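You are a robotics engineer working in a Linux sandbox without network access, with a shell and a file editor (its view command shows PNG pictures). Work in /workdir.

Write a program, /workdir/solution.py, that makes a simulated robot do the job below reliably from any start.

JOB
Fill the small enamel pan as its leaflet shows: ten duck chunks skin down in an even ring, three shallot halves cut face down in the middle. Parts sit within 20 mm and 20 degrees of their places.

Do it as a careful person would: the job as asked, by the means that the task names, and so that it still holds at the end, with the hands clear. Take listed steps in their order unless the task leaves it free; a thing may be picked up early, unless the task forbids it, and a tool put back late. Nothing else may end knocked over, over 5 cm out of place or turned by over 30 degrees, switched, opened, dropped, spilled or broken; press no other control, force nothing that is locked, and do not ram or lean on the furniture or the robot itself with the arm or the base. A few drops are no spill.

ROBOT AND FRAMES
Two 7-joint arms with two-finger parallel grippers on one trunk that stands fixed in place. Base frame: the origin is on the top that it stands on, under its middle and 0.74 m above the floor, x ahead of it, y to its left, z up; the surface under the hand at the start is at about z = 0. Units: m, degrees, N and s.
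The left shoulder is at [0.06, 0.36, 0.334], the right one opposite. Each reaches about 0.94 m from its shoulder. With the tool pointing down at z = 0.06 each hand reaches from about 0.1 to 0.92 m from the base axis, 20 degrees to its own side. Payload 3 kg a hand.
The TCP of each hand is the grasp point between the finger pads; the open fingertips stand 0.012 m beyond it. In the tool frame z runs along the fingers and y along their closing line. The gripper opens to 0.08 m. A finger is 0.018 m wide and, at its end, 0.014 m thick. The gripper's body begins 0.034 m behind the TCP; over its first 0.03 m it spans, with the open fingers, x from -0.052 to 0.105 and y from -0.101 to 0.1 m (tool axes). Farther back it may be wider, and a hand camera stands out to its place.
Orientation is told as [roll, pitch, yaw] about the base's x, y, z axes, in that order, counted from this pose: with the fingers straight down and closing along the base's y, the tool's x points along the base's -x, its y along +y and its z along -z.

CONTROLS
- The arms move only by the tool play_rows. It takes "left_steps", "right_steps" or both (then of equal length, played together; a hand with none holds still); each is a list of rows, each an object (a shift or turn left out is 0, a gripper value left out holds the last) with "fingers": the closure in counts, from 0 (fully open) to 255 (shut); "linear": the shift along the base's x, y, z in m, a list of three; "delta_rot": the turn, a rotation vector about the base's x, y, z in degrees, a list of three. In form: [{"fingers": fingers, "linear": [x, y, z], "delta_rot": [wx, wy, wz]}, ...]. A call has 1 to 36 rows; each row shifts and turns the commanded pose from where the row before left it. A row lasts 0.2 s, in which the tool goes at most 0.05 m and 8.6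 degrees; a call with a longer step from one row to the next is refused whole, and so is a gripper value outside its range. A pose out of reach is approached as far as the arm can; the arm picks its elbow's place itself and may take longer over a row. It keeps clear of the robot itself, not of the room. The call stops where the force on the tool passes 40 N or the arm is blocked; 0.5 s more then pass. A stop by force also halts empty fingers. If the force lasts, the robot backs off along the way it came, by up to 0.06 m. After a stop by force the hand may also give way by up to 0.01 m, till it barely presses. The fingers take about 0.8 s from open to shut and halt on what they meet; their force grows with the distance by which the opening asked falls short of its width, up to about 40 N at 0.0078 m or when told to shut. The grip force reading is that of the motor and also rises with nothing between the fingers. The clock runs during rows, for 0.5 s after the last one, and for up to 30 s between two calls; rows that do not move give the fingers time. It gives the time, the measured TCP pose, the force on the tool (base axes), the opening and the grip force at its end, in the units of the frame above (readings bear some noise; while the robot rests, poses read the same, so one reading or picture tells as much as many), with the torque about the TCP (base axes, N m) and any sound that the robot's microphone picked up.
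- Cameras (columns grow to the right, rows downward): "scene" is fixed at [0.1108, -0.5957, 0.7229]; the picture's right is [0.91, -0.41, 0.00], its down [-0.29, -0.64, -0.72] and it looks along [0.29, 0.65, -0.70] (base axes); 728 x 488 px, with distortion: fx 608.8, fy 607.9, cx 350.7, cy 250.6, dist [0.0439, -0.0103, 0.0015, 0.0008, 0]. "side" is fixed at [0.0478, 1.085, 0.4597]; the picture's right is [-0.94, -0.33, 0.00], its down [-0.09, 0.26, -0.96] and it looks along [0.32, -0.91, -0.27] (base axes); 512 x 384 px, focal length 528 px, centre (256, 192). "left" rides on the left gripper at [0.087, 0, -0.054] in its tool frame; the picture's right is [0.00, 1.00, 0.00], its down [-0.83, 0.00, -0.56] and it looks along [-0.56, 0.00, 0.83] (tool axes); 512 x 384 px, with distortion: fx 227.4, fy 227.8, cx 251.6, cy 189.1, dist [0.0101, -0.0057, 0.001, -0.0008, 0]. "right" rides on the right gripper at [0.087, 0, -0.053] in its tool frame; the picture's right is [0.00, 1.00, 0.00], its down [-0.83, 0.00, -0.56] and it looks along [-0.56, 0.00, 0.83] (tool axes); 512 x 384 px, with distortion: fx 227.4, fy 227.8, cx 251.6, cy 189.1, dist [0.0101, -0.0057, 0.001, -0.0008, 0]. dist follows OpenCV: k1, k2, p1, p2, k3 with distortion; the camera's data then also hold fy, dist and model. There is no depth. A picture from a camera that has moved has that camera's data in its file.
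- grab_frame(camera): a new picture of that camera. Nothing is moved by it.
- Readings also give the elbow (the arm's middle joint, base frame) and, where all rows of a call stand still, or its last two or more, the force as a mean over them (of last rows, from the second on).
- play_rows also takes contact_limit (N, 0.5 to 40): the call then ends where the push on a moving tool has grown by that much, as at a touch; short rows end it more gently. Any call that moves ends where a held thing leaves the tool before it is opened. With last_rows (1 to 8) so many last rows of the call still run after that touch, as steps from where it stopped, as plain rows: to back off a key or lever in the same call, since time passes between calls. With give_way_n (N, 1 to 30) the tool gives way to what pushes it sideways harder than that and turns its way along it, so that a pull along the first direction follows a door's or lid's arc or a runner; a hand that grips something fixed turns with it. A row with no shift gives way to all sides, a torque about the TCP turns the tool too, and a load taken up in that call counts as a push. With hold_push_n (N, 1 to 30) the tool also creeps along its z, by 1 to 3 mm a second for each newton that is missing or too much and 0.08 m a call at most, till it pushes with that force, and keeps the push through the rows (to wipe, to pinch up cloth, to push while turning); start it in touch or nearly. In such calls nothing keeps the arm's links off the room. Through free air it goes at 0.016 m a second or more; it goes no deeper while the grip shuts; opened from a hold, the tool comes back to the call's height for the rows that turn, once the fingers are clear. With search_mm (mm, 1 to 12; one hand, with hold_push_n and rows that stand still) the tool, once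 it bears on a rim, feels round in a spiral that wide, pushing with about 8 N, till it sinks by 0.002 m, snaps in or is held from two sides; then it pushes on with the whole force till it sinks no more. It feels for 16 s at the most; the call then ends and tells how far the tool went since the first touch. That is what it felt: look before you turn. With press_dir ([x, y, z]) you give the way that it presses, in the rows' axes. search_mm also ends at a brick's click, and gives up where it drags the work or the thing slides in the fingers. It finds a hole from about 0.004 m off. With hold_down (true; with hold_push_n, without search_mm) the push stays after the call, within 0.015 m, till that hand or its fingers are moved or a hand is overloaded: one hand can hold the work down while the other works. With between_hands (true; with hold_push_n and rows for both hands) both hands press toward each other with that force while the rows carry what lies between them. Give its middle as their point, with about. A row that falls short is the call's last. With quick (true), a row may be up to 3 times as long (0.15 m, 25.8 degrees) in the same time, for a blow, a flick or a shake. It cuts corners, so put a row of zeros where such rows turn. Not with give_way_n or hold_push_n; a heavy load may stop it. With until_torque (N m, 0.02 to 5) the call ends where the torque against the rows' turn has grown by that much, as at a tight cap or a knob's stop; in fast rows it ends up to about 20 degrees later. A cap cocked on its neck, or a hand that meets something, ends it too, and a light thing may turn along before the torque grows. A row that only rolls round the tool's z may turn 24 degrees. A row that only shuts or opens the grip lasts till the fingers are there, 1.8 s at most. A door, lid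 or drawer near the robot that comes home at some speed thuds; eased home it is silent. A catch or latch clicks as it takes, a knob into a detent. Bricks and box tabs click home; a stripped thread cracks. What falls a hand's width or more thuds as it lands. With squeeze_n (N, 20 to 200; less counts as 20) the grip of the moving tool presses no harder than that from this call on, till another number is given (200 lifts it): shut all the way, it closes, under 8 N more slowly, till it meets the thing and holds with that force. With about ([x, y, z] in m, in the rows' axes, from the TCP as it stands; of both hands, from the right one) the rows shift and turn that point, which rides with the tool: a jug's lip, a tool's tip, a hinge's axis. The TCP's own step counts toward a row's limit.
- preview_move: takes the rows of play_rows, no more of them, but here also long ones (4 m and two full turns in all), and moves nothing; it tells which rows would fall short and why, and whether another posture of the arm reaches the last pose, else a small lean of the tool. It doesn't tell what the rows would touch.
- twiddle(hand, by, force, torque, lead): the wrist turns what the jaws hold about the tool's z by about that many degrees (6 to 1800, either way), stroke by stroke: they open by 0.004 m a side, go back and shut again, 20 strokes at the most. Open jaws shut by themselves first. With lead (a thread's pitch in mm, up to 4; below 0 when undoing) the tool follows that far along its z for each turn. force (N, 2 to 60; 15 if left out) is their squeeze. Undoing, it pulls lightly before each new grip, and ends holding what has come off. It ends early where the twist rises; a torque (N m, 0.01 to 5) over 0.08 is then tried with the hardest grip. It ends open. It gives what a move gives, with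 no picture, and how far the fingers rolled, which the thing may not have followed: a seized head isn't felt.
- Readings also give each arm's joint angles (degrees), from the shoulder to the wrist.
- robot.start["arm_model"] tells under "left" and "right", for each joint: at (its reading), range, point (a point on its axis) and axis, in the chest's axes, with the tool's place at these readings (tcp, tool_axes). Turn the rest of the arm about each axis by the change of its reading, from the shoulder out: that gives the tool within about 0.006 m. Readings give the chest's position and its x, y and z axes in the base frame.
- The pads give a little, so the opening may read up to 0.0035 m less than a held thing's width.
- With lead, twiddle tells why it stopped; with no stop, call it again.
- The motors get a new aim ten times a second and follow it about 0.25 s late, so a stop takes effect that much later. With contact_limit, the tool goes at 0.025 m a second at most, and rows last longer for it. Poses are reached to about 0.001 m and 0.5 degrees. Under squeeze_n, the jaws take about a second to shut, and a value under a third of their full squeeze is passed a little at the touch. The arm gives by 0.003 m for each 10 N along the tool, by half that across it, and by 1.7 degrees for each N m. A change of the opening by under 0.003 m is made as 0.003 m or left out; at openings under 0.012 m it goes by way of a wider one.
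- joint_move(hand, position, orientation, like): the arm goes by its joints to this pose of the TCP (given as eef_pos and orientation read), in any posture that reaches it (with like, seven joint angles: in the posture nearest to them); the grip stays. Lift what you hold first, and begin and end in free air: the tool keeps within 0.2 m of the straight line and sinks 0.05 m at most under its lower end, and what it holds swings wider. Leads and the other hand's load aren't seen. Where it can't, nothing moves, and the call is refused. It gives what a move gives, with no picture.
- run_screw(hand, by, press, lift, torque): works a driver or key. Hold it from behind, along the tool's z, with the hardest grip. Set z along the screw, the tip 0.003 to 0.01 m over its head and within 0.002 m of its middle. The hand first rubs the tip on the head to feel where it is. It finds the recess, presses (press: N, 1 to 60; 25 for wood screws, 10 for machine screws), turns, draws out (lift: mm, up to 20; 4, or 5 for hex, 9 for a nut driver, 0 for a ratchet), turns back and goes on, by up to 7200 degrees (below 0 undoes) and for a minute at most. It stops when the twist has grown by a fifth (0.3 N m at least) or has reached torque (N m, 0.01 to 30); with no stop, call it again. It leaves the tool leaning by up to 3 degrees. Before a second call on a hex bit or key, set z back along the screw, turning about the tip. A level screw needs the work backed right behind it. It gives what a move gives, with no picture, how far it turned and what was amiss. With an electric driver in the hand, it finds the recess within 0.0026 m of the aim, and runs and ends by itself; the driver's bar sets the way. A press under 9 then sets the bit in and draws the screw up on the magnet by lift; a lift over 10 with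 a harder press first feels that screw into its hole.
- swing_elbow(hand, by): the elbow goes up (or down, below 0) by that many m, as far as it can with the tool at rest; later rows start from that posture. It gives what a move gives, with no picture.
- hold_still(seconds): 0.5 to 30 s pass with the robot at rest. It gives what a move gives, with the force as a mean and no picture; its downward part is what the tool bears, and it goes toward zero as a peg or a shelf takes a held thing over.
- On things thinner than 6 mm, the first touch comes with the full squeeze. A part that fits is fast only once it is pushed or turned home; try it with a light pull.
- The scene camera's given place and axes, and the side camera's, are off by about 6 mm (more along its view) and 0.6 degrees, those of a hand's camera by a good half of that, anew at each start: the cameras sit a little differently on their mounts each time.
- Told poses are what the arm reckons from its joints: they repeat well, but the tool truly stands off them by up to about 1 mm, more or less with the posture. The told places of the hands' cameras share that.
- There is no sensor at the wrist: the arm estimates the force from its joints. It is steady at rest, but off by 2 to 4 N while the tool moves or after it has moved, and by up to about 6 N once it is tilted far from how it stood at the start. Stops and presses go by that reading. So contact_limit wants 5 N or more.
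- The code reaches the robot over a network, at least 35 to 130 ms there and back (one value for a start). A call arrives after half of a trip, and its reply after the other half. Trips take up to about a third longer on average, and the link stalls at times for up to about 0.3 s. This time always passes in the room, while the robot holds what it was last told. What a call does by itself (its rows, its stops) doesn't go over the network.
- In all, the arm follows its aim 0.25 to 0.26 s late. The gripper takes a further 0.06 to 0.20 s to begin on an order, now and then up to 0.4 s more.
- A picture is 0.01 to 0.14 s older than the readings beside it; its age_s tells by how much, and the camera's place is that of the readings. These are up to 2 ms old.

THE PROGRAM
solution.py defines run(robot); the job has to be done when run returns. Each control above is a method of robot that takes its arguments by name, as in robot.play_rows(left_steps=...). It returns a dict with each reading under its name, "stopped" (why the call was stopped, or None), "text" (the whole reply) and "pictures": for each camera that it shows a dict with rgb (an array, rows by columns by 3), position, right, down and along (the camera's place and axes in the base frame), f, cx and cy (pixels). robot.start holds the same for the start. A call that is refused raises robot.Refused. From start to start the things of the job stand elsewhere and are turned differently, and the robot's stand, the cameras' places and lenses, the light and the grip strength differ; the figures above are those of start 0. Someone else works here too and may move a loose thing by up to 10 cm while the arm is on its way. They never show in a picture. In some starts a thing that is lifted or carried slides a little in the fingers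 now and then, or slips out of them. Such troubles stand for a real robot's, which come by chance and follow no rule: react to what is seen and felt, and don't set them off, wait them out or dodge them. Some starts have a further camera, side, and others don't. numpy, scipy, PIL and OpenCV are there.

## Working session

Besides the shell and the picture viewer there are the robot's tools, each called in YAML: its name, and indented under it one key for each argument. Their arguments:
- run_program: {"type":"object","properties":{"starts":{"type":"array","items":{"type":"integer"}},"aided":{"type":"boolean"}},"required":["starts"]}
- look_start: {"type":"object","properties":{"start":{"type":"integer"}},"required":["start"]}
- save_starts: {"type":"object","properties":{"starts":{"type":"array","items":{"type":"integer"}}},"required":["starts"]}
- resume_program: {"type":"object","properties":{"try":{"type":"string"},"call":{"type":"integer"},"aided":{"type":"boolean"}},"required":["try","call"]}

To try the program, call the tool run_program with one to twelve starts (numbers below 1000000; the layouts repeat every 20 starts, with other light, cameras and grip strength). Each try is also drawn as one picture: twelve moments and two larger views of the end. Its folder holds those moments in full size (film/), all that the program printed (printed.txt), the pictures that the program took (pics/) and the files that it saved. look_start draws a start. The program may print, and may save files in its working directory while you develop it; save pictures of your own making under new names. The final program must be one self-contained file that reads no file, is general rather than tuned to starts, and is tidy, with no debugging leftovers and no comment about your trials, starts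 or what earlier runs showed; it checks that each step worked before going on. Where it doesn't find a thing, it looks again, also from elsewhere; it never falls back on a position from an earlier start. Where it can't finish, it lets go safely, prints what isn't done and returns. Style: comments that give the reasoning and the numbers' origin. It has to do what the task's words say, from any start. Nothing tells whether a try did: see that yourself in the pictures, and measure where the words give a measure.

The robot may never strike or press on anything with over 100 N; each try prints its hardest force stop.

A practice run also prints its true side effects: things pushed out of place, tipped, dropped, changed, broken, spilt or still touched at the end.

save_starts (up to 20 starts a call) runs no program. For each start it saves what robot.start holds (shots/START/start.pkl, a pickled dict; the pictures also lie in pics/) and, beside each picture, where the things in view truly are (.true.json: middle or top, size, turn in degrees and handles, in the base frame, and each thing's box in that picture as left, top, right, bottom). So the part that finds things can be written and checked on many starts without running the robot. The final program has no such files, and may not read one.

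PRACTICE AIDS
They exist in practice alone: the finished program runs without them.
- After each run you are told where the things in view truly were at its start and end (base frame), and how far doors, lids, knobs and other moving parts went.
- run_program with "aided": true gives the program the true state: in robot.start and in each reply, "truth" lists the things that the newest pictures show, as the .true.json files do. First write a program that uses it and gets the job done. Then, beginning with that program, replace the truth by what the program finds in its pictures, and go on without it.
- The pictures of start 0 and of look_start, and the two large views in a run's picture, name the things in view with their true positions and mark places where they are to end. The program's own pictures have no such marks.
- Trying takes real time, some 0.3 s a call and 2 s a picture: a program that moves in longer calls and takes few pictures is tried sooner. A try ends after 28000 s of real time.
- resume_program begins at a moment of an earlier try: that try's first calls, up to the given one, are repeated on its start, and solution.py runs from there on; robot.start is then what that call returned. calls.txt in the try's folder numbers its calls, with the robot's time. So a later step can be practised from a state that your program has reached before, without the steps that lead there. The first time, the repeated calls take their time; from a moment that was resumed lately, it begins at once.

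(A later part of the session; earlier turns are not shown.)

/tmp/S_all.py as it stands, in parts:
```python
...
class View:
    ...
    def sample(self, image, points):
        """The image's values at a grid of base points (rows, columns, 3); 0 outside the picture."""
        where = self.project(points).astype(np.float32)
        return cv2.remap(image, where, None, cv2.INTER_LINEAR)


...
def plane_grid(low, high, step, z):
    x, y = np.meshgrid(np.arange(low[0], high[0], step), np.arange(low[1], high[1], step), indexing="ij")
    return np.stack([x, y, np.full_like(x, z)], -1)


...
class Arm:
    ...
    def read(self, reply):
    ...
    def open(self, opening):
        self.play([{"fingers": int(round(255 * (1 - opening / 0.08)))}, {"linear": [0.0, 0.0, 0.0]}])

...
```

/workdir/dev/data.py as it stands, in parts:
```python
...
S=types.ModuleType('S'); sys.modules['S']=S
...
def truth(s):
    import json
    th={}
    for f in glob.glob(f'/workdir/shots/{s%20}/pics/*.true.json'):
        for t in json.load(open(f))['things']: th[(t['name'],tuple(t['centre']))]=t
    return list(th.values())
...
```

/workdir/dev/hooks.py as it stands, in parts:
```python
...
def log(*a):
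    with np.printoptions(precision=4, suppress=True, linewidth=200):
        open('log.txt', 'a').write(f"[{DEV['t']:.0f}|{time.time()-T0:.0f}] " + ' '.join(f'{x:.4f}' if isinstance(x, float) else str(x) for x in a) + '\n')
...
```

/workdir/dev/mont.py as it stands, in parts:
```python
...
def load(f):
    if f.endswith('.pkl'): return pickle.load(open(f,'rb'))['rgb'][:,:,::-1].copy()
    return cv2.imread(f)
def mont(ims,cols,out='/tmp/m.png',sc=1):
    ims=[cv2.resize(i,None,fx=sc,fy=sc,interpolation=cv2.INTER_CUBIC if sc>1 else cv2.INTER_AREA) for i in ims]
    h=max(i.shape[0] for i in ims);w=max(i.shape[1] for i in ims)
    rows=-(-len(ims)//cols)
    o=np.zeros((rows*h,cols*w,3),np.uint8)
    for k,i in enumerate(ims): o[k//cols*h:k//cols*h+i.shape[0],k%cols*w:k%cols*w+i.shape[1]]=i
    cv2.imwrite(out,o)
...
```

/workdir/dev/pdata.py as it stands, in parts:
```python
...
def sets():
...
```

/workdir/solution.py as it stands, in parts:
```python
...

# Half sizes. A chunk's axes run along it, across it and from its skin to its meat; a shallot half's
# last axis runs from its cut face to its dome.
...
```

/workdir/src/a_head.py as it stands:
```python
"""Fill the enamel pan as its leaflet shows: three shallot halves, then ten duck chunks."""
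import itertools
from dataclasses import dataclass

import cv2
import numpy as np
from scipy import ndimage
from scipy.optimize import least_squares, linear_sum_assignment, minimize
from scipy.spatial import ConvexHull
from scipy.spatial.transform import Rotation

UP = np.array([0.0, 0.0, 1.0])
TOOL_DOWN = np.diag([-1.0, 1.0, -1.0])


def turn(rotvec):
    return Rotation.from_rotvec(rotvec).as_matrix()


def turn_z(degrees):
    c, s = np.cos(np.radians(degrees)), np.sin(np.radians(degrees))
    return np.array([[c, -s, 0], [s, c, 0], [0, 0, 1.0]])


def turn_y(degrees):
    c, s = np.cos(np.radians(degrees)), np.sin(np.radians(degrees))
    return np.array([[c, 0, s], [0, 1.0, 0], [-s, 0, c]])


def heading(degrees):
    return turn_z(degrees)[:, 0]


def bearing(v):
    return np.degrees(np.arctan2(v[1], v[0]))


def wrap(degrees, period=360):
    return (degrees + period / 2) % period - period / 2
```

View /tmp/m.png

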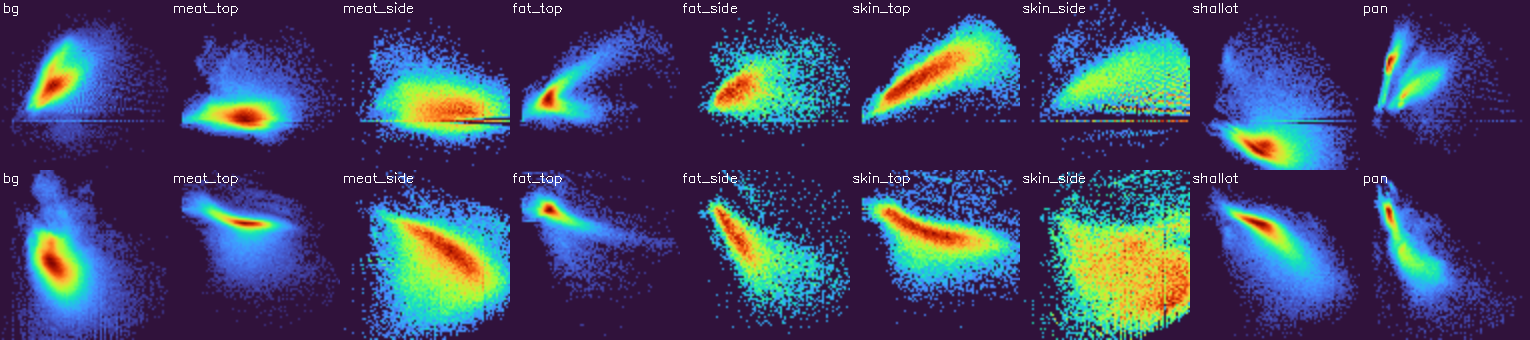

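```bash
cd /workdir/dev && python3 - <<'E'
import numpy as np
X=np.load('/tmp/X.npy'); h=np.degrees(np.arctan2(X[:,2],X[:,1])); F=np.column_stack([h,X[:,1],X[:,3]])
def st(n,m): x=F[m]; print(n,m.sum(),np.round(np.median(x,0),2),np.round((np.percentile(x,84,0)-np.percentile(x,16,0))/2,2))
for c,n in enumerate('bg meat_top meat_side fat_top fat_side skin_top skin_side shallot pan'.split()): st(n,X[:,0]==c)
st('board',(X[:,0]==0)&(h<32)); st('table',(X[:,0]==0)&(h>32)); st('pan',(X[:,0]==8)&(h>52))
for k in np.unique(X[:,5]): print(int(k),[round(float(np.median(h[(X[:,5]==k)&(X[:,0]==c)])),1) for c in (0,1,7)],end='; ')
E
cat > /workdir/src/e_part.py <<'E'


# Half sizes. A chunk's axes run along it, across it and from its skin to its meat; a shallot half's
# last axis runs from its cut face to its dome.
HALF = {"chunk": np.array([0.0155, 0.012, 0.013]), "shallot": np.array([0.0165, 0.0165, 0.010])}
WANTED = {"shallot": 3, "chunk": 10}
# Corners of the shapes: a chunk tapers from 31 to 25.5 mm toward its meat, a shallot half is a dome.
CORNERS = {"chunk": [(sx * x, sy * 0.012, z) for x, z in ((0.0155, -0.013), (0.01275, 0.013))
                     for sx in (1, -1) for sy in (1, -1)],
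           "shallot": [0.0172 * np.cos(rise) * heading(around) + (0.0215 * np.sin(rise) - 0.01) * UP
                       for rise in np.radians([0, 25, 50, 75]) for around in range(0, 360, 30)]}
FACES = {kind: np.unique(ConvexHull(points).equations.round(6), axis=0) for kind, points in CORNERS.items()}
FAT_FROM, FAT_TO = -0.0095, -0.005  # the layer between skin and meat, along a chunk's last axis
# How a chunk can rest: skin down, skin up, on its long side, on its end; and after what turn it looks the same.
RESTS = [(np.eye(3), 180), (turn_y(180), 180), (turn([np.pi / 2, 0, 0]), 360), (turn_y(90), 360)]

# Each surface in the hand cameras: hue (degrees), redness, and the log of its red over the part's own,
# first as the usual value and then as the spread.
LOOKS = np.array([
    [(3, 0.23, 0.0), (4, 0.07, 0.12)], [(4, 0.36, -0.7), (5, 0.11, 0.45)],  # meat, facing up and aside
    [(22, 0.11, 0.2), (8, 0.04, 0.13)], [(19, 0.20, -0.4), (7, 0.09, 0.45)],  # fat
    [(20, 0.28, -0.25), (5, 0.12, 0.28)], [(11, 0.42, -0.9), (7, 0.15, 0.55)],  # skin
    [(-12, 0.22, 0.0), (5, 0.06, 0.15)], [(-10, 0.30, -0.45), (5, 0.08, 0.35)],  # shallot
    [(24, 0.17, -0.8), (5, 0.05, 0.35)], [(40, 0.14, -0.4), (6, 0.04, 0.4)],  # the boards, the top
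    [(66, 0.05, 0.1), (8, 0.02, 0.4)]], np.float32)  # the pan
SURFACES = 8  # the first so many belong to the parts


@dataclass(eq=False)
class Part:
    kind: str
    centre: np.ndarray
    axes: np.ndarray
    match: float = 0.0  # how well the pictures bear it out: its mean log odds against bare ground

    def half_height(self, turned=np.eye(3)):
        upward = np.abs((turned @ self.axes)[..., 2, :])
        if self.kind == "shallot":
            return np.hypot(upward[..., 0], upward[..., 1]) * HALF["shallot"][0] + upward[..., 2] * HALF["shallot"][2]
        return upward @ HALF["chunk"]

    def face_down(self):
        return self.axes[2, 2] > 0.9

    def surfaces(self, eye, points):
        """Which of its surfaces lies on the ray from the eye through each point, -1 where none does."""
        normals, offsets = np.float32(FACES[self.kind][:, :3]), FACES[self.kind][:, 3]
        start, rays = (eye - self.centre) @ self.axes, np.float32((points - eye) @ self.axes)
        slopes = np.tensordot(normals, rays, (1, 2))
        meets = np.float32(-normals @ start - offsets)[:, None, None] / slopes
        entries = np.where(slopes < 0, meets, -np.inf)
        entry = entries.max(axis=0)
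        layer = np.digitize(start[2] + entry * rays[..., 2], (FAT_TO, FAT_FROM)) if self.kind == "chunk" else 3
        aside = (normals @ self.axes[2])[entries.argmax(axis=0)] < 0.6
        return np.where(entry < np.where(slopes > 0, meets, np.inf).min(axis=0), 2 * layer + aside, -1)


def colours(view, points):
    """Hue, redness and log red at the points, and whether they have the colour of meat or shallot."""
    red, green, blue = np.moveaxis(view.sample(view.rgb.astype(np.float32), points), 2, 0)
    hue, redness = np.degrees(np.arctan2(green - blue, red - green)), (red - green) / (red + green + blue + 20)
    return np.dstack([hue, redness, np.log(red + 10)]), (np.abs(hue + 6) < 18) & (redness > 0.12)


def surface_odds(view, points, others):
    """For each point and surface, the log odds against bare ground; 0 where the view is blocked."""
    looks, fleshy = colours(view, points)
    free = view.sample(view.open, points) > 0
    for other in others:
        free &= other.surfaces(view.place, points) < 0
    if np.sum(fleshy & free) > 50:
        looks[..., 2] -= np.percentile(looks[..., 2][fleshy & free], 75)
    # Heavy tails and a bound on the odds keep glints and shadows from outvoting the rest.
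    misses = (looks[:, :, None] - LOOKS[:, 0]) / LOOKS[:, 1]
    fits = -np.sum(2 * np.log1p(misses ** 2 / 3) + np.log(LOOKS[:, 1]), axis=3)
    return 3 * np.tanh((fits[..., :SURFACES] - fits[..., SURFACES:].max(axis=2, keepdims=True)) / 3) * free[..., None]


def best_fit(guesses, views, others, reach):
    """The guess that the pictures bear out best, moved sideways by up to reach; they share x and y."""
    middle, span = guesses[0].centre, round(reach / PIXEL)
    patch = middle + plane_grid(*np.outer([-1, 1.001], [span + STAMP] * 2) * PIXEL, PIXEL, 0.005)
    stamp, size = patch[span:-span, span:-span], patch.shape[:2]
    others = [other for other in others if np.linalg.norm(other.centre - middle) < 0.09]
    votes, areas = 0, 0
    for view in views:
        drawn = np.array([guess.surfaces(view.place, stamp) for guess in guesses])
        odds = surface_odds(view, patch, others)
        areas = areas + np.sum(drawn >= 0, axis=(1, 2))
        for surface in range(SURFACES):
            votes = votes + fft.rfft2(np.float32(drawn == surface), size).conj() * fft.rfft2(odds[..., surface])
    votes = fft.irfft2(votes, size)[:, :2 * span + 1, :2 * span + 1]
    best, *shift = np.unravel_index(np.argmax(votes), votes.shape)
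    centre = guesses[best].centre + np.append(np.subtract(shift, span) * PIXEL, 0)
    return Part(guesses[best].kind, centre, guesses[best].axes, votes.max() / areas[best])
PIXEL, STAMP = 0.001, 28


def resting(kind, spot, axes):
    part = Part(kind, np.array(spot, float), axes)
    part.centre[2] += part.half_height()
    return part


def fit_part(spot, views, others, reach):
    """The part that rests within reach of a spot on the ground: first roughly, in any way, then finely."""
    guesses = [resting("chunk", spot, turn_z(yaw) @ axes) for axes, period in RESTS for yaw in range(0, period, 12)]
    rough = best_fit(guesses + [resting("shallot", spot, np.eye(3))], views, others, reach)
    turns = np.arange(-8, 8.1, 2) if rough.kind == "chunk" else [0]
    return best_fit([Part(rough.kind, rough.centre, turn_z(by) @ rough.axes) for by in turns], views, others, 0.003)
E
cd /workdir && sed -i 's/^from scipy import ndimage/from scipy import fft, ndimage/' src/a_head.py && cat > dev/ev1.py <<'E'
from pdata import *
import collections
def cls(p): return 'sh' if p.kind=='shallot' else ['end','side','flat'][np.argmax(np.abs(p.axes[2]))]+('U' if p.axes[2,2]<-.9 else '')
def ang(p,q):
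    if p.kind=='shallot' or q.kind=='shallot': return 0
    return min(np.degrees(S.Rotation.from_matrix(p.axes@S.turn_z(k)@q.axes.T).magnitude()) for k in (0,180))
def one(job):
    v,i=job; p=v.truth[i]; rng=np.random.default_rng(i)
    spot=p.centre-p.half_height()*S.UP+np.append(rng.uniform(-.005,.005,2),0)
    q=S.fit_part(spot,[v],[o for o in v.truth if o is not p],0.012)
    r=p.centre-v.place
    return v.f[14:],i,cls(p),cls(q),(q.centre-p.centre)*1000,ang(p,q),q.match,np.degrees(np.arccos(-r[2]/np.linalg.norm(r))),np.linalg.norm(r)
if __name__=='__main__':
    D=sets(); jobs=[]
    for k,vs in D.items():
        if 'c' not in k: continue
        for v in vs:
            for i,p in enumerate(v.truth):
                r=p.centre-v.place; d=np.linalg.norm(r)
                if d<0.2 and -r[2]/d>0.62 and v.sample(v.open,p.centre+S.plane_grid((-.02,-.02),(.021,.021),.01,0)).all(): jobs.append((v,i))
    t=time.time(); R=[one(j) for j in jobs]; print(len(R),(time.time()-t)/len(R))
    pickle.dump(R,open('/tmp/R.pkl','wb'))
    for c in ('sh','side','flat'):
        r=[x for x in R if x[2]==c]; e=np.array([np.linalg.norm(x[4][:2]) for x in r]); print(c,len(r),collections.Counter(x[3] for x in r),'err',np.percentile(e,[50,90,100]).round(1),'ang',np.percentile([x[5] for x in r],[50,90,100]).round(1),'match',np.percentile([x[6] for x in r],[0,5,50,100]).round(2))
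    for x in [x for x in R if x[2]!=x[3] or x[5]>10 or np.linalg.norm(x[4][:2])>2.5][:25]: print(x[:4],x[4].round(1),*np.round(x[5:],2))
E
cd dev && python3 ev1.py
```

```text
bg 414900 [25.2   0.16 -0.77] [7.12 0.05 0.31]
meat_top 172407 [ 2.9   0.23 -0.  ] [4.26 0.07 0.12]
meat_side 61937 [ 3.99  0.36 -0.7 ] [5.31 0.11 0.47]
fat_top 44324 [23.96  0.11  0.2 ] [8.79 0.05 0.16]
fat_side 9584 [18.82  0.2  -0.41] [8.28 0.1  0.46]
skin_top 35773 [20.85  0.26 -0.23] [5.04 0.13 0.29]
skin_side 29178 [10.3   0.42 -0.94] [8.08 0.16 0.58]
shallot 126492 [-12.2    0.24  -0.11] [5.14 0.07 0.3 ]
pan 65700 [34.38  0.11 -0.4 ] [20.45  0.07  0.53]
board 331589 [23.63  0.17 -0.83] [4.93 0.05 0.26]
table 83311 [35.84  0.15 -0.45] [3.14 0.04 0.23]
pan 27893 [60.52  0.07  0.12] [3.82 0.02 0.21]
0 [26.6, 2.9, -14.4]; 1 [25.0, 2.4, -14.6]; 2 [24.0, 3.5, -12.2]; 3 [24.0, 4.0, -11.5]; 4 [27.5, 1.7, -15.4]; 5 [27.5, 1.6, -15.1]; 6 [30.7, 6.0, -8.7]; 7 [29.5, 6.0, -9.0]; 8 [25.6, 4.6, -11.0]; 9 [24.8, 4.1, -10.0]; 10 [25.0, 0.8, -15.4]; 11 [23.2, 0.0, -14.3]; 12 [26.6, 2.6, -13.9]; 13 [24.6, 1.7, -13.0]; 14 [25.6, 3.9, -14.3]; 15 [24.8, 3.3, -15.5]; 16 [20.1, 0.7, -15.0]; 17 [20.1, 0.8, -15.3]; 18 [27.8, 1.5, -16.3]; 19 [26.6, 1.4, -16.1]; 20 [23.8, 3.5, -11.7]; 21 [25.6, 4.7, -10.7]; 22 [20.3, 0.7, -15.3]; 23 [25.8, 2.7, -13.5]; 24 [22.6, 3.5, -6.1]; 25 [23.6, 3.1, -7.4]; 247 0.056418840701763444
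sh 62 Counter({'sh': 62}) err [1.6 2.7 4.8] ang [0. 0. 0.] match [1.93 1.96 2.81 2.94]
side 164 Counter({'side': 128, 'end': 34, 'flatU': 2}) err [ 1.6  3.2 11.2] ang [  1.   90.  116.6] match [0.07 1.58 2.34 2.66]
flat 21 Counter({'flat': 14, 'sh': 5, 'flatU': 2}) err [ 2.   7.8 11.7] ang [  0.  64. 180.] match [1.34 1.36 1.83 2.82]
('006_start0/lc0.pkl', 8, 'side', 'end') [1.3 3.9 3.5] 90.02 2.29 29.0 0.19
('006_start0/lc1.pkl', 7, 'side', 'end') [2.3 3.  3.5] 90.02 2.39 24.25 0.2
('006_start0/rc0.pkl', 4, 'side', 'side') [-1.6 -2.9  0. ] 1.0 2.16 31.84 0.2
('006_start1/lc0.pkl', 7, 'side', 'end') [1.3 2.  3.5] 90.0 2.46 23.97 0.18
('006_start1/lc0.pkl', 8, 'side', 'end') [-0.7  2.9  3.5] 90.0 2.32 29.83 0.19
('006_start1/lc0.pkl', 9, 'side', 'end') [-2.3  1.9  3.5] 90.0 2.47 14.01 0.17
('006_start1/lc1.pkl', 7, 'side', 'end') [0.3 2.  3.5] 90.04 2.43 23.4 0.19
('006_start1/lc1.pkl', 9, 'side', 'end') [-2.3  0.9  3.5] 90.0 2.51 19.56 0.19
('006_start1/rc0.pkl', 4, 'side', 'side') [-1.6 -2.9  0. ] 1.0 2.38 32.77 0.2
('006_start2/lc0.pkl', 9, 'side', 'end') [-0.3  0.9  3.5] 90.02 2.34 14.23 0.17
('006_start2/lc1.pkl', 9, 'side', 'end') [-1.3  1.9  3.5] 90.0 2.44 19.96 0.18
('006_start2/rc2.pkl', 4, 'side', 'side') [-1.6 -2.9  0. ] 2.0 2.36 25.73 0.17
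('006_start4/lc0.pkl', 8, 'side', 'end') [2.3 2.9 3.5] 90.04 1.93 28.95 0.19
('006_start4/lc0.pkl', 9, 'side', 'end') [0.7 0.9 3.5] 90.02 1.65 12.12 0.17
('006_start4/lc1.pkl', 7, 'side', 'end') [2.3 2.  3.5] 90.0 2.24 24.26 0.19
('006_start4/rc0.pkl', 1, 'side', 'end') [ 2.1 -1.5  3.5] 90.0 1.34 23.91 0.18
('006_start4/rc1.pkl', 1, 'side', 'end') [ 2.1 -2.5  3.5] 90.0 1.95 21.93 0.19
('006_start4/rc1.pkl', 3, 'side', 'end') [-0.1 -2.6  3.5] 90.0 1.9 18.83 0.19
('006_start4/rc2.pkl', 3, 'side', 'end') [0.9 0.4 3.5] 90.0 1.68 4.99 0.15
('006_start8/lc0.pkl', 9, 'side', 'end') [-0.3 -0.1  3.5] 90.02 2.34 13.97 0.17
('006_start8/lc0.pkl', 10, 'sh', 'sh') [ 0.6 -2.9  0. ] 0.0 2.9 31.77 0.2
('006_start8/lc1.pkl', 7, 'side', 'end') [1.3 1.  3.5] 90.02 2.41 23.56 0.19
('006_start8/lc1.pkl', 9, 'side', 'end') [-1.3  0.9  3.5] 90.0 2.43 19.73 0.19
('006_start10/rc0.pkl', 4, 'side', 'side') [-2.6 -3.9  0. ] 1.0 2.36 32.01 0.19
('006_start10/rc1.pkl', 3, 'side', 'side') [-2.1 -1.6  0. ] 2.0 2.36 20.36 0.18
```

```bash
cd /workdir/dev && cat > show.py <<'E'
from ev1 import *
def tile(v,p,q,others=(),txt=''):
    patch=p.centre+S.plane_grid((-.036,-.036),(.036,.036),.0004,0.005)
    im=(255*(v.sample(v.rgb,patch)[...,::-1]/255.)**.7).astype(np.uint8); l=q.surfaces(v.place,patch); a=im.copy()
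    im[(l!=np.roll(l,1,0))|(l!=np.roll(l,1,1))]=(0,255,0)
    o=S.surface_odds(v,patch,[o for o in others if np.linalg.norm(o.centre-p.centre)<.09])
    m=np.clip(np.dstack([o[...,6:8].max(2),o[...,2],o[...,:2].max(2)])*85,0,255).astype(np.uint8)
    cv2.putText(a,txt,(2,12),0,.4,(255,255,255)); return np.vstack([a,im,m])
if __name__=='__main__':
    D=sets(); V={v.f[14:]:v for vs in D.values() for v in vs}; R=L('/tmp/R.pkl'); ims=[]
    bad=[x for x in R if x[2]!=x[3] or x[5]>10 or np.linalg.norm(x[4][:2])>2.5]
    for x in [x for x in bad if '010' in x[0]][:12]+bad[:40:10]:
        v=V[x[0]]; p=v.truth[x[1]]; ot=[o for o in v.truth if o is not p]
        q=S.fit_part(p.centre-p.half_height()*S.UP,[v],ot,.012); ims.append(tile(v,p,q,ot,f'{x[0][-8:-4]} {x[2]}>{cls(q)} {x[7]:.0f}'))
    mont(ims,8)
E
python3 show.py
```

```text
(no output)
```

View /tmp/m.png

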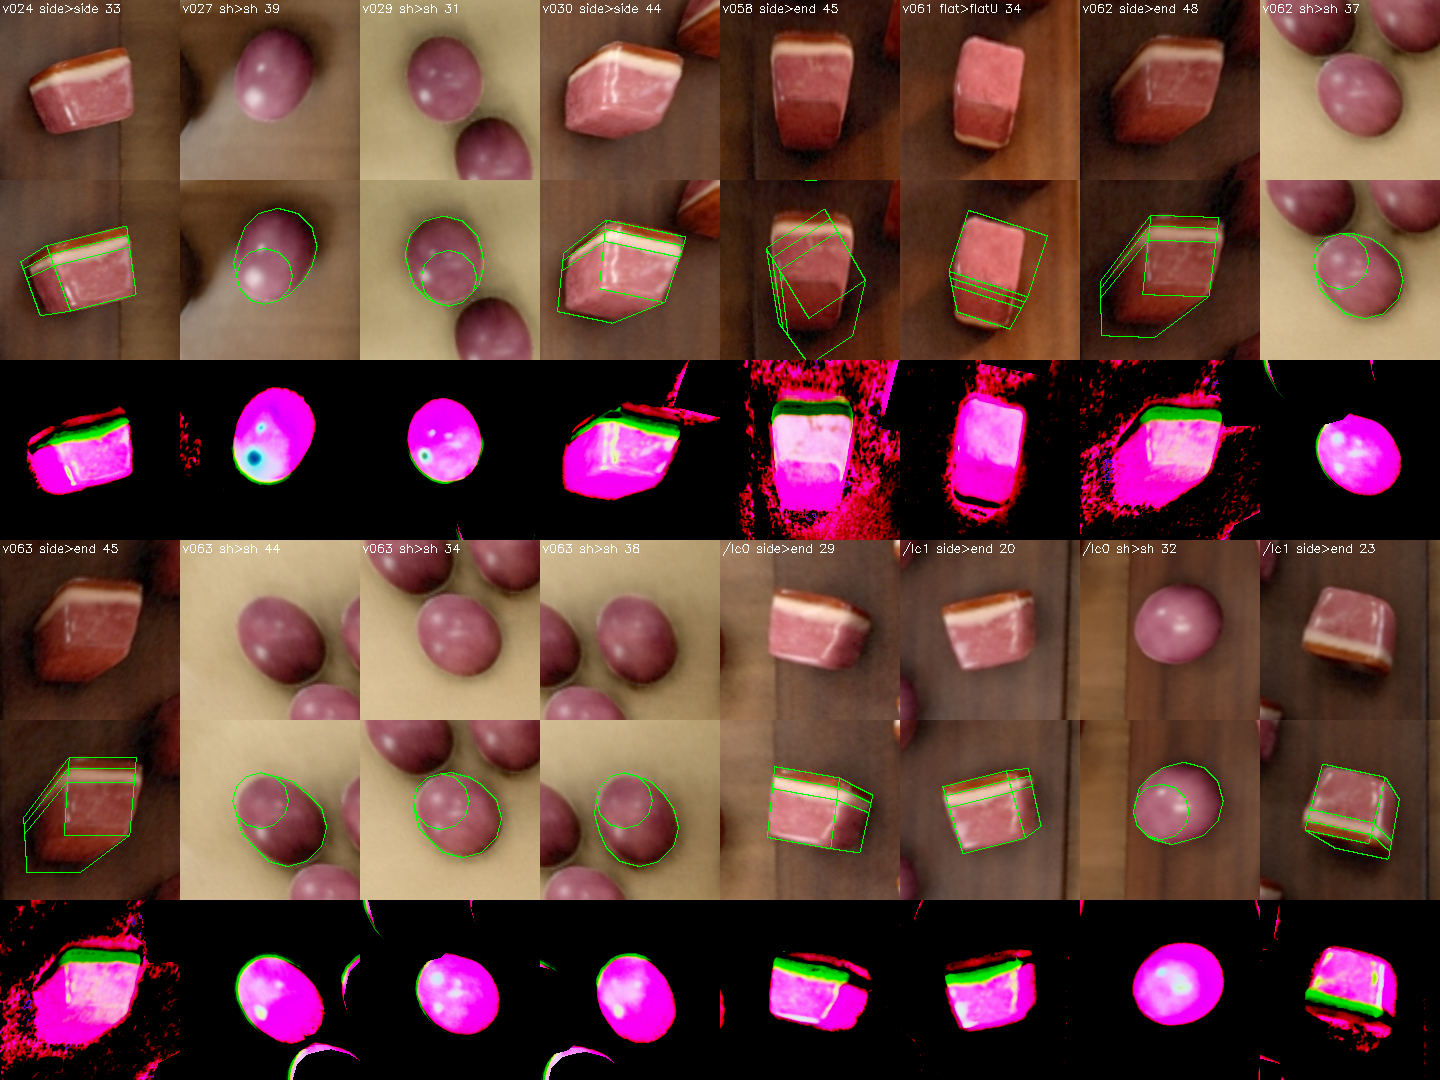

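```bash
cd /workdir && python3 - <<'E'
s=open('src/e_part.py').read()
i=s.index('def surface_odds'); j=s.index('def resting')
s=s[:i]+'''def evidence(view, points, others):
    """Maps of the log odds for each surface against bare ground, and last for an edge; 0 where blocked."""
    looks, fleshy = colours(view, points)
    free = view.sample(view.open, points) > 0
    for other in others:
        free &= other.surfaces(view.place, points) < 0
    if np.sum(fleshy & free) < 50:
        return np.zeros((SURFACES + 1,) + free.shape)
    looks[..., 2] -= np.percentile(looks[..., 2][fleshy & free], 75)
    usual = LOOKS[:, 0].copy()
    usual[-1] = np.median(looks[free], axis=0)
    # Heavy tails and a floor under the shares keep glints and shadows from outvoting the rest.
    misses = (looks - usual[:, None, None]) / LOOKS[:, 1, None, None]
    fits = 1 / np.prod((1 + misses ** 2 / NU) ** ((NU + 1) / 2) * LOOKS[:, 1, None, None], axis=3)
    fits[SURFACES:] *= BG
    shares = fits / fits.sum(axis=0)
    odds = np.log((shares[:SURFACES] + EPS) / (shares[SURFACES:].sum(axis=0) + EPS))
    slope = np.hypot(*np.gradient(np.sqrt(view.sample(view.rgb.astype(np.float32), points)), axis=(0, 1)))
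    edges = np.tanh(np.linalg.norm(slope, axis=2) / ES)
    return np.vstack([odds, EW * (edges - EO)[None]]) * free
NU, EPS, ES, EW, EO, BG = 3, 0.05, 1.0, 3, 0.3, 1
PIXEL, STAMP = 0.001, 28


def best_fit(guesses, views, others, reach):
    """The guess that the pictures bear out best, moved sideways by up to reach; they share x and y."""
    middle, span = guesses[0].centre, round(reach / PIXEL)
    patch = middle + plane_grid(*np.outer([-1, 1.001], [span + STAMP] * 2) * PIXEL, PIXEL, 0.005)
    stamp, size = patch[span:-span, span:-span], patch.shape[:2]
    others = [other for other in others if np.linalg.norm(other.centre - middle) < 0.09]
    votes, areas = 0, 0
    for view in views:
        drawn = np.array([guess.surfaces(view.place, stamp) for guess in guesses])
        areas = areas + np.sum(drawn >= 0, axis=(1, 2))
        outline = np.hypot(*(np.gradient(drawn, axis=(1, 2)) != np.float32(0)))
        for shape, odds in zip([*(drawn == surface for surface in range(SURFACES)), outline], evidence(view, patch, others)):
            votes = votes + fft.rfft2(np.float32(shape), size).conj() * fft.rfft2(np.float32(odds))
    votes = fft.irfft2(votes, size)[:, :2 * span + 1, :2 * span + 1]
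    best, *shift = np.unravel_index(np.argmax(votes), votes.shape)
    centre = guesses[best].centre + np.append(np.subtract(shift, span) * PIXEL, 0)
    return Part(guesses[best].kind, centre, guesses[best].axes, votes.max() / areas[best])


'''+s[j:]
s=s.replace('''    [(24, 0.17, -0.8), (5, 0.05, 0.35)], [(40, 0.14, -0.4), (6, 0.04, 0.4)],  # the boards, the top
    [(66, 0.05, 0.1), (8, 0.02, 0.4)]], np.float32)  # the pan''','''    [(24, 0.17, -0.8), (5, 0.05, 0.35)], [(36, 0.15, -0.45), (5, 0.04, 0.35)],  # the boards, the top
    [(60, 0.07, 0.1), (8, 0.03, 0.4)], [(0, 0, 0), (5, 0.06, 0.4)]], np.float32)  # the pan, whatever lies around''')
open('src/e_part.py','w').write(s)
E
cat > dev/ev1.py <<'E'
from pdata import *
import collections
def cls(p): return 'sh' if p.kind=='shallot' else ['end','side','flat'][np.argmax(np.abs(p.axes[2]))]+('U' if p.axes[2,2]<-.9 else '')
def ang(p,q):
    if p.kind=='shallot' or q.kind=='shallot': return 0
    return min(np.degrees(S.Rotation.from_matrix(p.axes@S.turn_z(k)@q.axes.T).magnitude()) for k in (0,180))
def one(job):
    v,i=job; p=v.truth[i]; rng=np.random.default_rng(i)
    spot=p.centre-p.half_height()*S.UP+np.append(rng.uniform(-.005,.005,2),0)
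    q=S.fit_part(spot,[v],[o for o in v.truth if o is not p],0.012)
    r=p.centre-v.place
    return v.f[14:],i,cls(p),cls(q),(q.centre-p.centre)*1000,ang(p,q),q.match,np.degrees(np.arccos(-r[2]/np.linalg.norm(r))),np.linalg.norm(r)
def getjobs(D):
    jobs=[]
    for k,vs in D.items():
        if 'c' not in k: continue
        for v in vs:
            for i,p in enumerate(v.truth):
                r=p.centre-v.place; d=np.linalg.norm(r)
                if d<0.2 and -r[2]/d>0.62 and v.sample(v.open,p.centre+S.plane_grid((-.02,-.02),(.021,.021),.01,0)).all(): jobs.append((v,i))
    return jobs
def report(R,tag=''):
    o=tag
    for c in ('sh','side','flat'):
        r=[x for x in R if x[2]==c]; g=[x for x in r if x[3]==c]; e=np.array([np.linalg.norm(x[4][:2]) for x in g])
        o+=f" | {c} {dict(collections.Counter(x[3] for x in r))} e{np.percentile(e,[50,90,100]).round(1)} a{np.percentile([x[5] for x in g],[90,100]).round()} m{np.percentile([x[6] for x in r],[0,50]).round(1)}"
    print(o,flush=True)
if __name__=='__main__':
    jobs=getjobs(sets())
    for a in sys.argv[1:] or ['']:
        old=dict(S.__dict__); exec(a,S.__dict__); R=[one(j) for j in jobs]; report(R,a); S.__dict__.update(old)
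    pickle.dump(R,open('/tmp/R.pkl','wb'))
E
cd dev && export OMP_NUM_THREADS=1 OPENBLAS_NUM_THREADS=1; (python3 ev1.py EW=0 EW=6 EW=12 EPS=.01 EPS=.2 > /tmp/o1 &) ; python3 ev1.py BG=3 BG=8 NU=8 ES=2 EO=.5 ''; sleep 2; cat /tmp/o1
```

```text
BG=3 | sh {'sh': 62} e[1.6 2.6 3.4] a[0. 0.] m[1.6 2.6] | side {'side': 143, 'end': 21} e[1.5 2.5 4.7] a[2. 4.] m[0.2 2.3] | flat {'flat': 21} e[1.1 2.2 3.3] a[18. 90.] m[1.1 1.8]
BG=8 | sh {'sh': 62} e[1.6 2.5 3.4] a[0. 0.] m[1.5 2.5] | side {'side': 139, 'end': 25} e[1.6 2.5 4.7] a[3. 5.] m[-0.3  1.9] | flat {'flat': 21} e[1.1 2.2 3.3] a[18. 90.] m[1.  1.5]
NU=8 | sh {'sh': 62} e[1.6 2.7 3.4] a[0. 0.] m[1.7 2.8] | side {'side': 142, 'end': 22} e[1.5 2.5 4.7] a[2. 4.] m[0.7 2.8] | flat {'flat': 21} e[1.2 2.4 3.3] a[18. 90.] m[1.2 2. ]
ES=2 | sh {'sh': 62} e[1.6 2.7 3.8] a[0. 0.] m[1.4 2.5] | side {'side': 141, 'end': 23} e[1.5 2.5 4.7] a[2. 4.] m[0.4 2.4] | flat {'flat': 21} e[1.2 2.4 3.3] a[18. 90.] m[0.9 1.7]
EO=.5 | sh {'sh': 62} e[1.6 2.6 3.4] a[0. 0.] m[1.5 2.5] | side {'side': 142, 'end': 22} e[1.5 2.5 4.7] a[2. 4.] m[0.4 2.4] | flat {'flat': 21} e[1.1 2.4 3.3] a[18. 90.] m[0.9 1.7]
 | sh {'sh': 62} e[1.6 2.6 3.4] a[0. 0.] m[1.7 2.7] | side {'side': 144, 'end': 20} e[1.5 2.5 4.7] a[2. 4.] m[0.7 2.6] | flat {'flat': 21} e[1.1 2.4 3.3] a[18. 90.] m[1.2 1.9]
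EW=0 | sh {'sh': 62} e[1.6 2.7 3.8] a[0. 0.] m[1.2 2.2] | side {'side': 140, 'end': 24} e[1.5 2.5 4.7] a[2. 4.] m[-0.1  1.8] | flat {'flat': 21} e[1.1 2.2 3.1] a[22. 66.] m[0.8 1.4]
EW=6 | sh {'sh': 62} e[1.6 2.6 3.4] a[0. 0.] m[2.1 3.2] | side {'side': 145, 'end': 19} e[1.5 2.5 4.7] a[3. 9.] m[1.5 3.4] | flat {'flat': 21} e[1.3 3.1 3.3] a[12. 72.] m[1.7 2.5]
EW=12 | sh {'sh': 61, 'flat': 1} e[1.6 2.5 3.4] a[0. 0.] m[2.2 4.2] | side {'side': 146, 'end': 18} e[1.5 2.5 4.7] a[3. 9.] m[3.1 5.1] | flat {'flat': 21} e[1.6 3.1 3.3] a[ 8. 72.] m[2.8 3.5]
EPS=.01 | sh {'sh': 62} e[1.6 2.7 3.4] a[0. 0.] m[2.7 4. ] | side {'side': 142, 'end': 22} e[1.5 2.5 4.7] a[2. 4.] m[0.5 3.5] | flat {'flat': 21} e[1.2 2.2 2.5] a[18. 90.] m[1.7 2.8]
EPS=.2 | sh {'sh': 62} e[1.6 2.6 3.4] a[0. 0.] m[1.  1.7] | side {'side': 146, 'end': 18} e[1.5 2.5 4.7] a[2. 9.] m[0.7 1.9] | flat {'flat': 21} e[1.3 3.1 3.3] a[12. 72.] m[0.9 1.3]
```

```bash
cd /workdir/dev && sed -i 's/o=S.surface_odds(v,patch,\(.*\))$/o=np.moveaxis(S.evidence(v,patch,\1),0,2)/' show.py && sed -i "s/for x in \[x for x in bad if '010' in x\[0\]\]\[:12\]+bad\[:40:10\]:/for x in [x for x in bad if '010' in x[0] and x[2]!='sh'][:7]+[x for x in bad if '006' in x[0] and x[2]!='sh'][::3][:9]:/" show.py && python3 show.py && python3 - <<'E'
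import pickle,numpy as np,collections
R=pickle.load(open('/tmp/R.pkl','rb'))
g=collections.defaultdict(list)
for x in R:
    if x[2]==x[3]: g[x[0].split('/')[0]+x[0].split('/')[1][0]].append(x[4][:2])
for k,v in g.items(): print(k,len(v),np.mean(v,0).round(1),np.std(v,0).round(1),end='; ')
E
```

```text
006_start0l 8 [0.4 0.8] [0.6 1. ]; 006_start0r 9 [-0.6 -1.1] [0.6 1. ]; 006_start1l 7 [-1.3 -0.8] [0.5 0.9]; 006_start1r 8 [ 0.4 -1.3] [0.5 0.4]; 006_start2l 8 [ 0.4 -0.2] [0.7 0.9]; 006_start2r 9 [-0.5 -1.2] [0.8 0.6]; 006_start4l 7 [ 1.  -0.5] [0.6 0.7]; 006_start4r 6 [ 0.3 -1.1] [0.5 1. ]; 006_start8l 7 [ 0.4 -1. ] [0.8 1. ]; 006_start8r 8 [ 1.2 -0.4] [0.5 0.8]; 006_start10l 6 [0.  0.8] [0.8 1. ]; 006_start10r 9 [-1.5 -1.5] [0.5 1.1]; 006_start11l 6 [1.1 0.6] [0.3 0.4]; 006_start11r 9 [-0.4 -0.6] [0.8 0.6]; 006_start12l 9 [-0.1  0.6] [0.3 0.8]; 006_start12r 9 [ 1.  -1.1] [0.4 0.9]; 006_start16l 5 [ 0.1 -0.2] [1.2 0.7]; 006_start16r 7 [-0.2 -1.5] [0.8 0.9]; 006_start18l 10 [-0.1  1.2] [0.8 0.8]; 006_start18r 9 [-0.2 -1.7] [0.5 0.7]; 010_start1v 71 [ 0.2 -1. ] [1.2 1. ]; 
```

View /tmp/m.png

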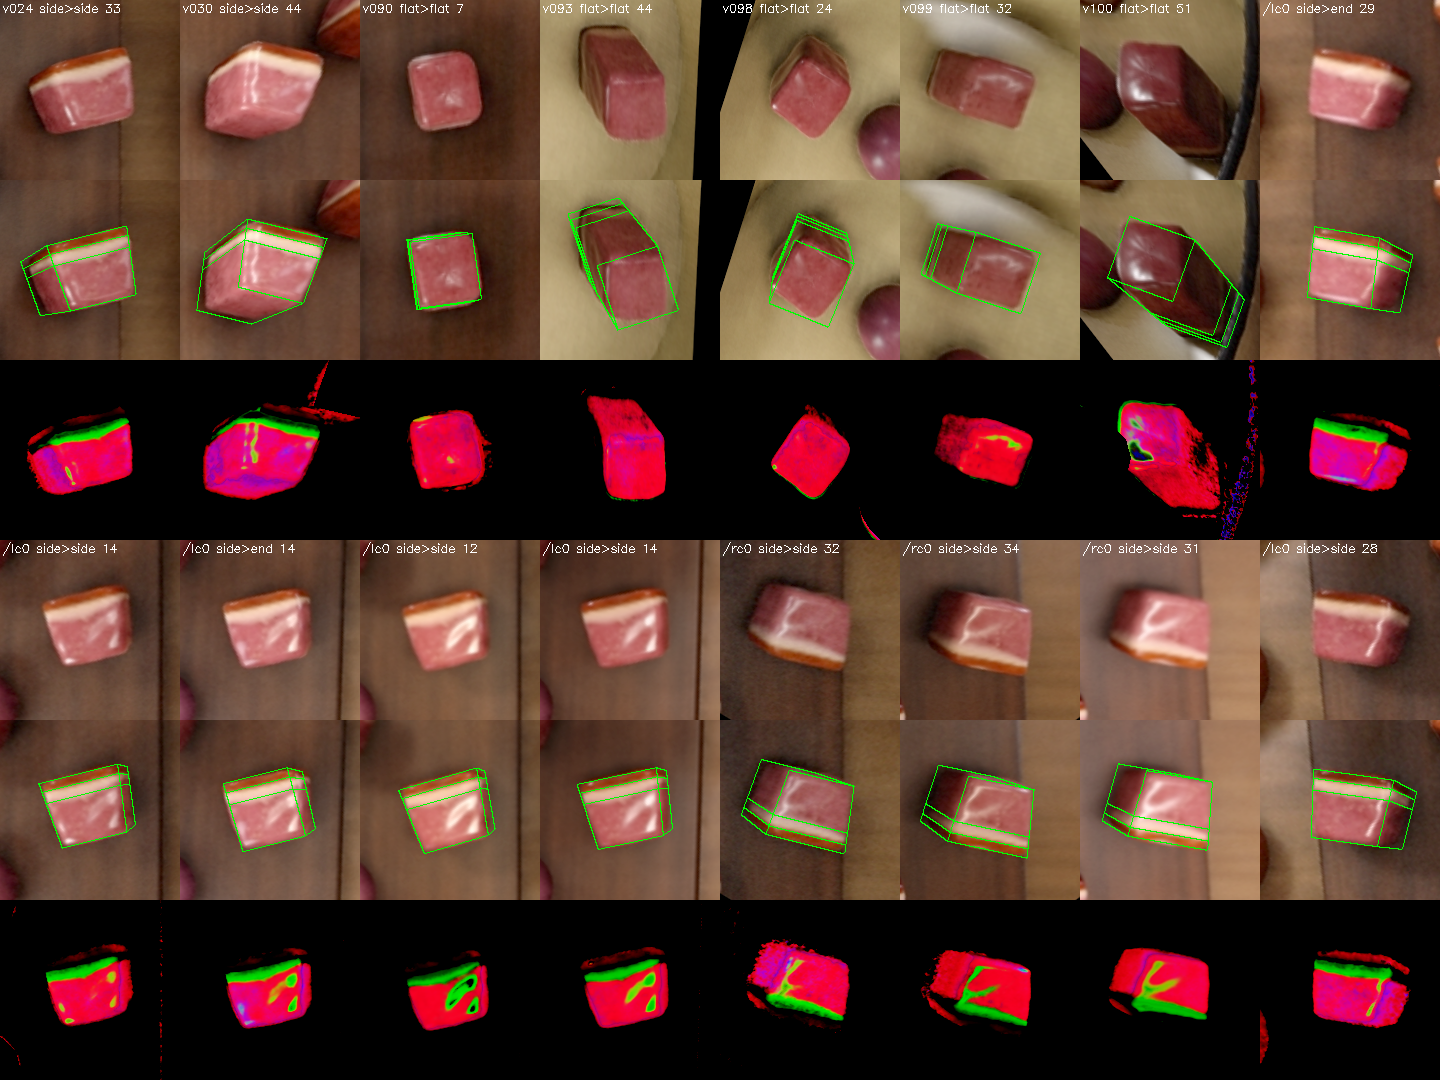

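```bash
cd /workdir && python3 - <<'E'
s=open('src/e_part.py').read()
i=s.index('# Corners of'); j=s.index('FAT_FROM, FAT_TO =')
s=s[:i]+'''# Corners of the shapes: a chunk tapers from 31 to 25.5 mm toward its meat, a shallot half is a dome.
def faces(a=0.0155, b=0.01275, w=0.012, t=0.013, c=0.002, r=0.0172, h=0.0215):
    corners = {"chunk": [(np.array([x, w, z]) - c * (1 - keep) * [1, 1, np.sign(z)]) * [sx, sy, 1] for x, z in ((a, -0.013), (b, t))
                     for sx in (1, -1) for sy in (1, -1) for keep in np.eye(3)],
           "shallot": [r * np.cos(rise) * heading(around) + (h * np.sin(rise) - 0.01) * UP
                       for rise in np.radians([0, 25, 50, 75]) for around in range(0, 360, 30)]}
    return {kind: np.unique(ConvexHull(points).equations.round(6), axis=0) for kind, points in corners.items()}
FACES = faces()
AS = 0.6
'''+s[j:]
s=s.replace("axis=0)] < 0.6","axis=0)] < AS")
s=s.replace('''    slope = np.hypot(*np.gradient(np.sqrt(view.sample(view.rgb.astype(np.float32), points)), axis=(0, 1)))
    edges = np.tanh(np.linalg.norm(slope, axis=2) / ES)
    return np.vstack([odds, EW * (edges - EO)[None]]) * free
''','''    edges = edge_field(np.moveaxis(np.sqrt(view.sample(view.rgb.astype(np.float32), points)), 2, 0)).sum(axis=0)
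    edges *= EW / (np.abs(edges) + ES)
    return np.vstack([odds, [edges.real, edges.imag]]) * free


def edge_field(images):
    """Slopes as complex numbers, squared so that an edge counts the same whichever side is brighter."""
    down, across = np.gradient(images, axis=(1, 2))
    return (down + 1j * across) ** 2
''').replace("np.zeros((SURFACES + 1,)","np.zeros((SURFACES + 2,)")
s=s.replace('''        outline = np.hypot(*(np.gradient(drawn, axis=(1, 2)) != np.float32(0)))
        for shape, odds in zip([*(drawn == surface for surface in range(SURFACES)), outline], evidence(view, patch, others)):
            votes = votes + fft.rfft2(np.float32(shape), size).conj() * fft.rfft2(np.float32(odds))
''','''        shapes = [np.float32(drawn == surface) for surface in range(SURFACES)]
        outline = sum(edge_field(ndimage.gaussian_filter(shape, (0, GS, GS))) for shape in (np.float32(drawn >= 0), sum(shapes[::2]), sum(shapes[2:4]))) * 3
        for shape, odds in zip([*shapes, outline.real, outline.imag], evidence(view, patch, others)):
            votes = votes + fft.rfft2(shape, size).conj() * fft.rfft2(np.float32(odds))
''').replace("NU, EPS, ES, EW, EO, BG = 3, 0.05, 1.0, 3, 0.3, 1","NU, EPS, ES, EW, GS, BG = 3, 0.05, 0.5, 6, 0.7, 1")
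open('src/e_part.py','w').write(s)
s=open('dev/ev1.py').read()
s=s.replace("np.linalg.norm(r)\ndef get","np.linalg.norm(r),(q.centre-p.centre)[:2]@r[:2]/np.linalg.norm(r[:2])*1000\ndef get").replace(" a{np.perc"," r{np.mean([x[9] for x in g]):.1f} a{np.perc").replace(" m{np.percentile([x[6] for x in r],[0,50]).round(1)}","").replace("{dict(collections.Counter(x[3] for x in r))}","{dict(collections.Counter(x[3] for x in r if x[3]!=c))}")
s=s.replace("jobs=getjobs(sets())","jobs=getjobs(sets()); jobs=[j for k,j in enumerate(jobs) if '010' in j[0].f or k%2]")
open('dev/ev1.py','w').write(s)
E
cd dev && export OMP_NUM_THREADS=1 OPENBLAS_NUM_THREADS=1; python3 ev1.py EW=0 EW=15 EW=30 AS=.8 'FACES=faces(c=.003,h=.020)' > /tmp/o1 & cd /workdir/dev; export OMP_NUM_THREADS=1 OPENBLAS_NUM_THREADS=1; python3 ev1.py 'FACES=faces(c=.001,h=.023)' 'FACES=faces(t=.012,r=.0165)' 'FACES=faces(w=.0115,r=.018)' 'FACES=faces(a=.015,b=.012)' ''; wait; cat /tmp/o1
```

```text
FACES=faces(c=.001,h=.023) | sh {} e[1.1 2.1 2.9] r0.0 a[0. 0.] | side {'end': 5} e[1.3 2.3 3.3] r-0.7 a[2. 4.] | flat {} e[1.3 2.2 2.2] r-0.4 a[ 4. 78.]
FACES=faces(t=.012,r=.0165) | sh {} e[1.6 2.6 3.4] r0.9 a[0. 0.] | side {'end': 1} e[1.2 2.1 2.6] r-0.3 a[3. 4.] | flat {} e[1.  2.2 2.2] r0.4 a[ 4. 10.]
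FACES=faces(w=.0115,r=.018) | sh {'flat': 1} e[1.6 2.1 2.6] r-0.0 a[0. 0.] | side {} e[1.1 2.  2.6] r-0.1 a[2. 5.] | flat {} e[1. 2. 3.] r-0.0 a[4. 8.]
FACES=faces(a=.015,b=.012) | sh {} e[1.6 2.7 3.4] r0.8 a[0. 0.] | side {'end': 2} e[1.1 2.  2.6] r-0.2 a[3. 7.] | flat {} e[1.  2.2 2.2] r0.2 a[ 6. 90.]
 | sh {} e[1.6 2.7 3.4] r0.8 a[0. 0.] | side {'end': 1} e[1.1 2.  2.6] r-0.2 a[3. 4.] | flat {} e[1.1 2.  2.2] r-0.1 a[4. 8.]
EW=0 | sh {} e[1.6 2.9 3.8] r1.0 a[0. 0.] | side {'end': 2} e[1.2 2.2 3.1] r-0.4 a[2. 5.] | flat {} e[1.3 2.1 2.2] r0.4 a[ 6. 14.]
EW=15 | sh {} e[1.6 2.2 3.4] r0.7 a[0. 0.] | side {'end': 1} e[1.1 2.  2.6] r-0.2 a[3. 4.] | flat {'side': 1} e[1.1 2.  2.2] r-0.5 a[ 2. 90.]
EW=30 | sh {'end': 1, 'flat': 1} e[1.6 2.2 3.4] r0.7 a[0. 0.] | side {'end': 1} e[1.2 2.1 2.6] r-0.2 a[3. 4.] | flat {'side': 4} e[1.1 1.9 2. ] r-0.4 a[ 2. 90.]
AS=.8 | sh {} e[1.6 2.7 3.4] r0.8 a[0. 0.] | side {} e[1.2 2.1 2.6] r-0.3 a[3. 4.] | flat {} e[1.1 2.  2.2] r-0.5 a[4. 8.]
FACES=faces(c=.003,h=.020) | sh {} e[1.8 3.1 3.8] r1.3 a[0. 0.] | side {} e[1.1 2.3 2.6] r-0.1 a[3. 4.] | flat {} e[1.  2.2 2.2] r0.4 a[4. 6.]
```

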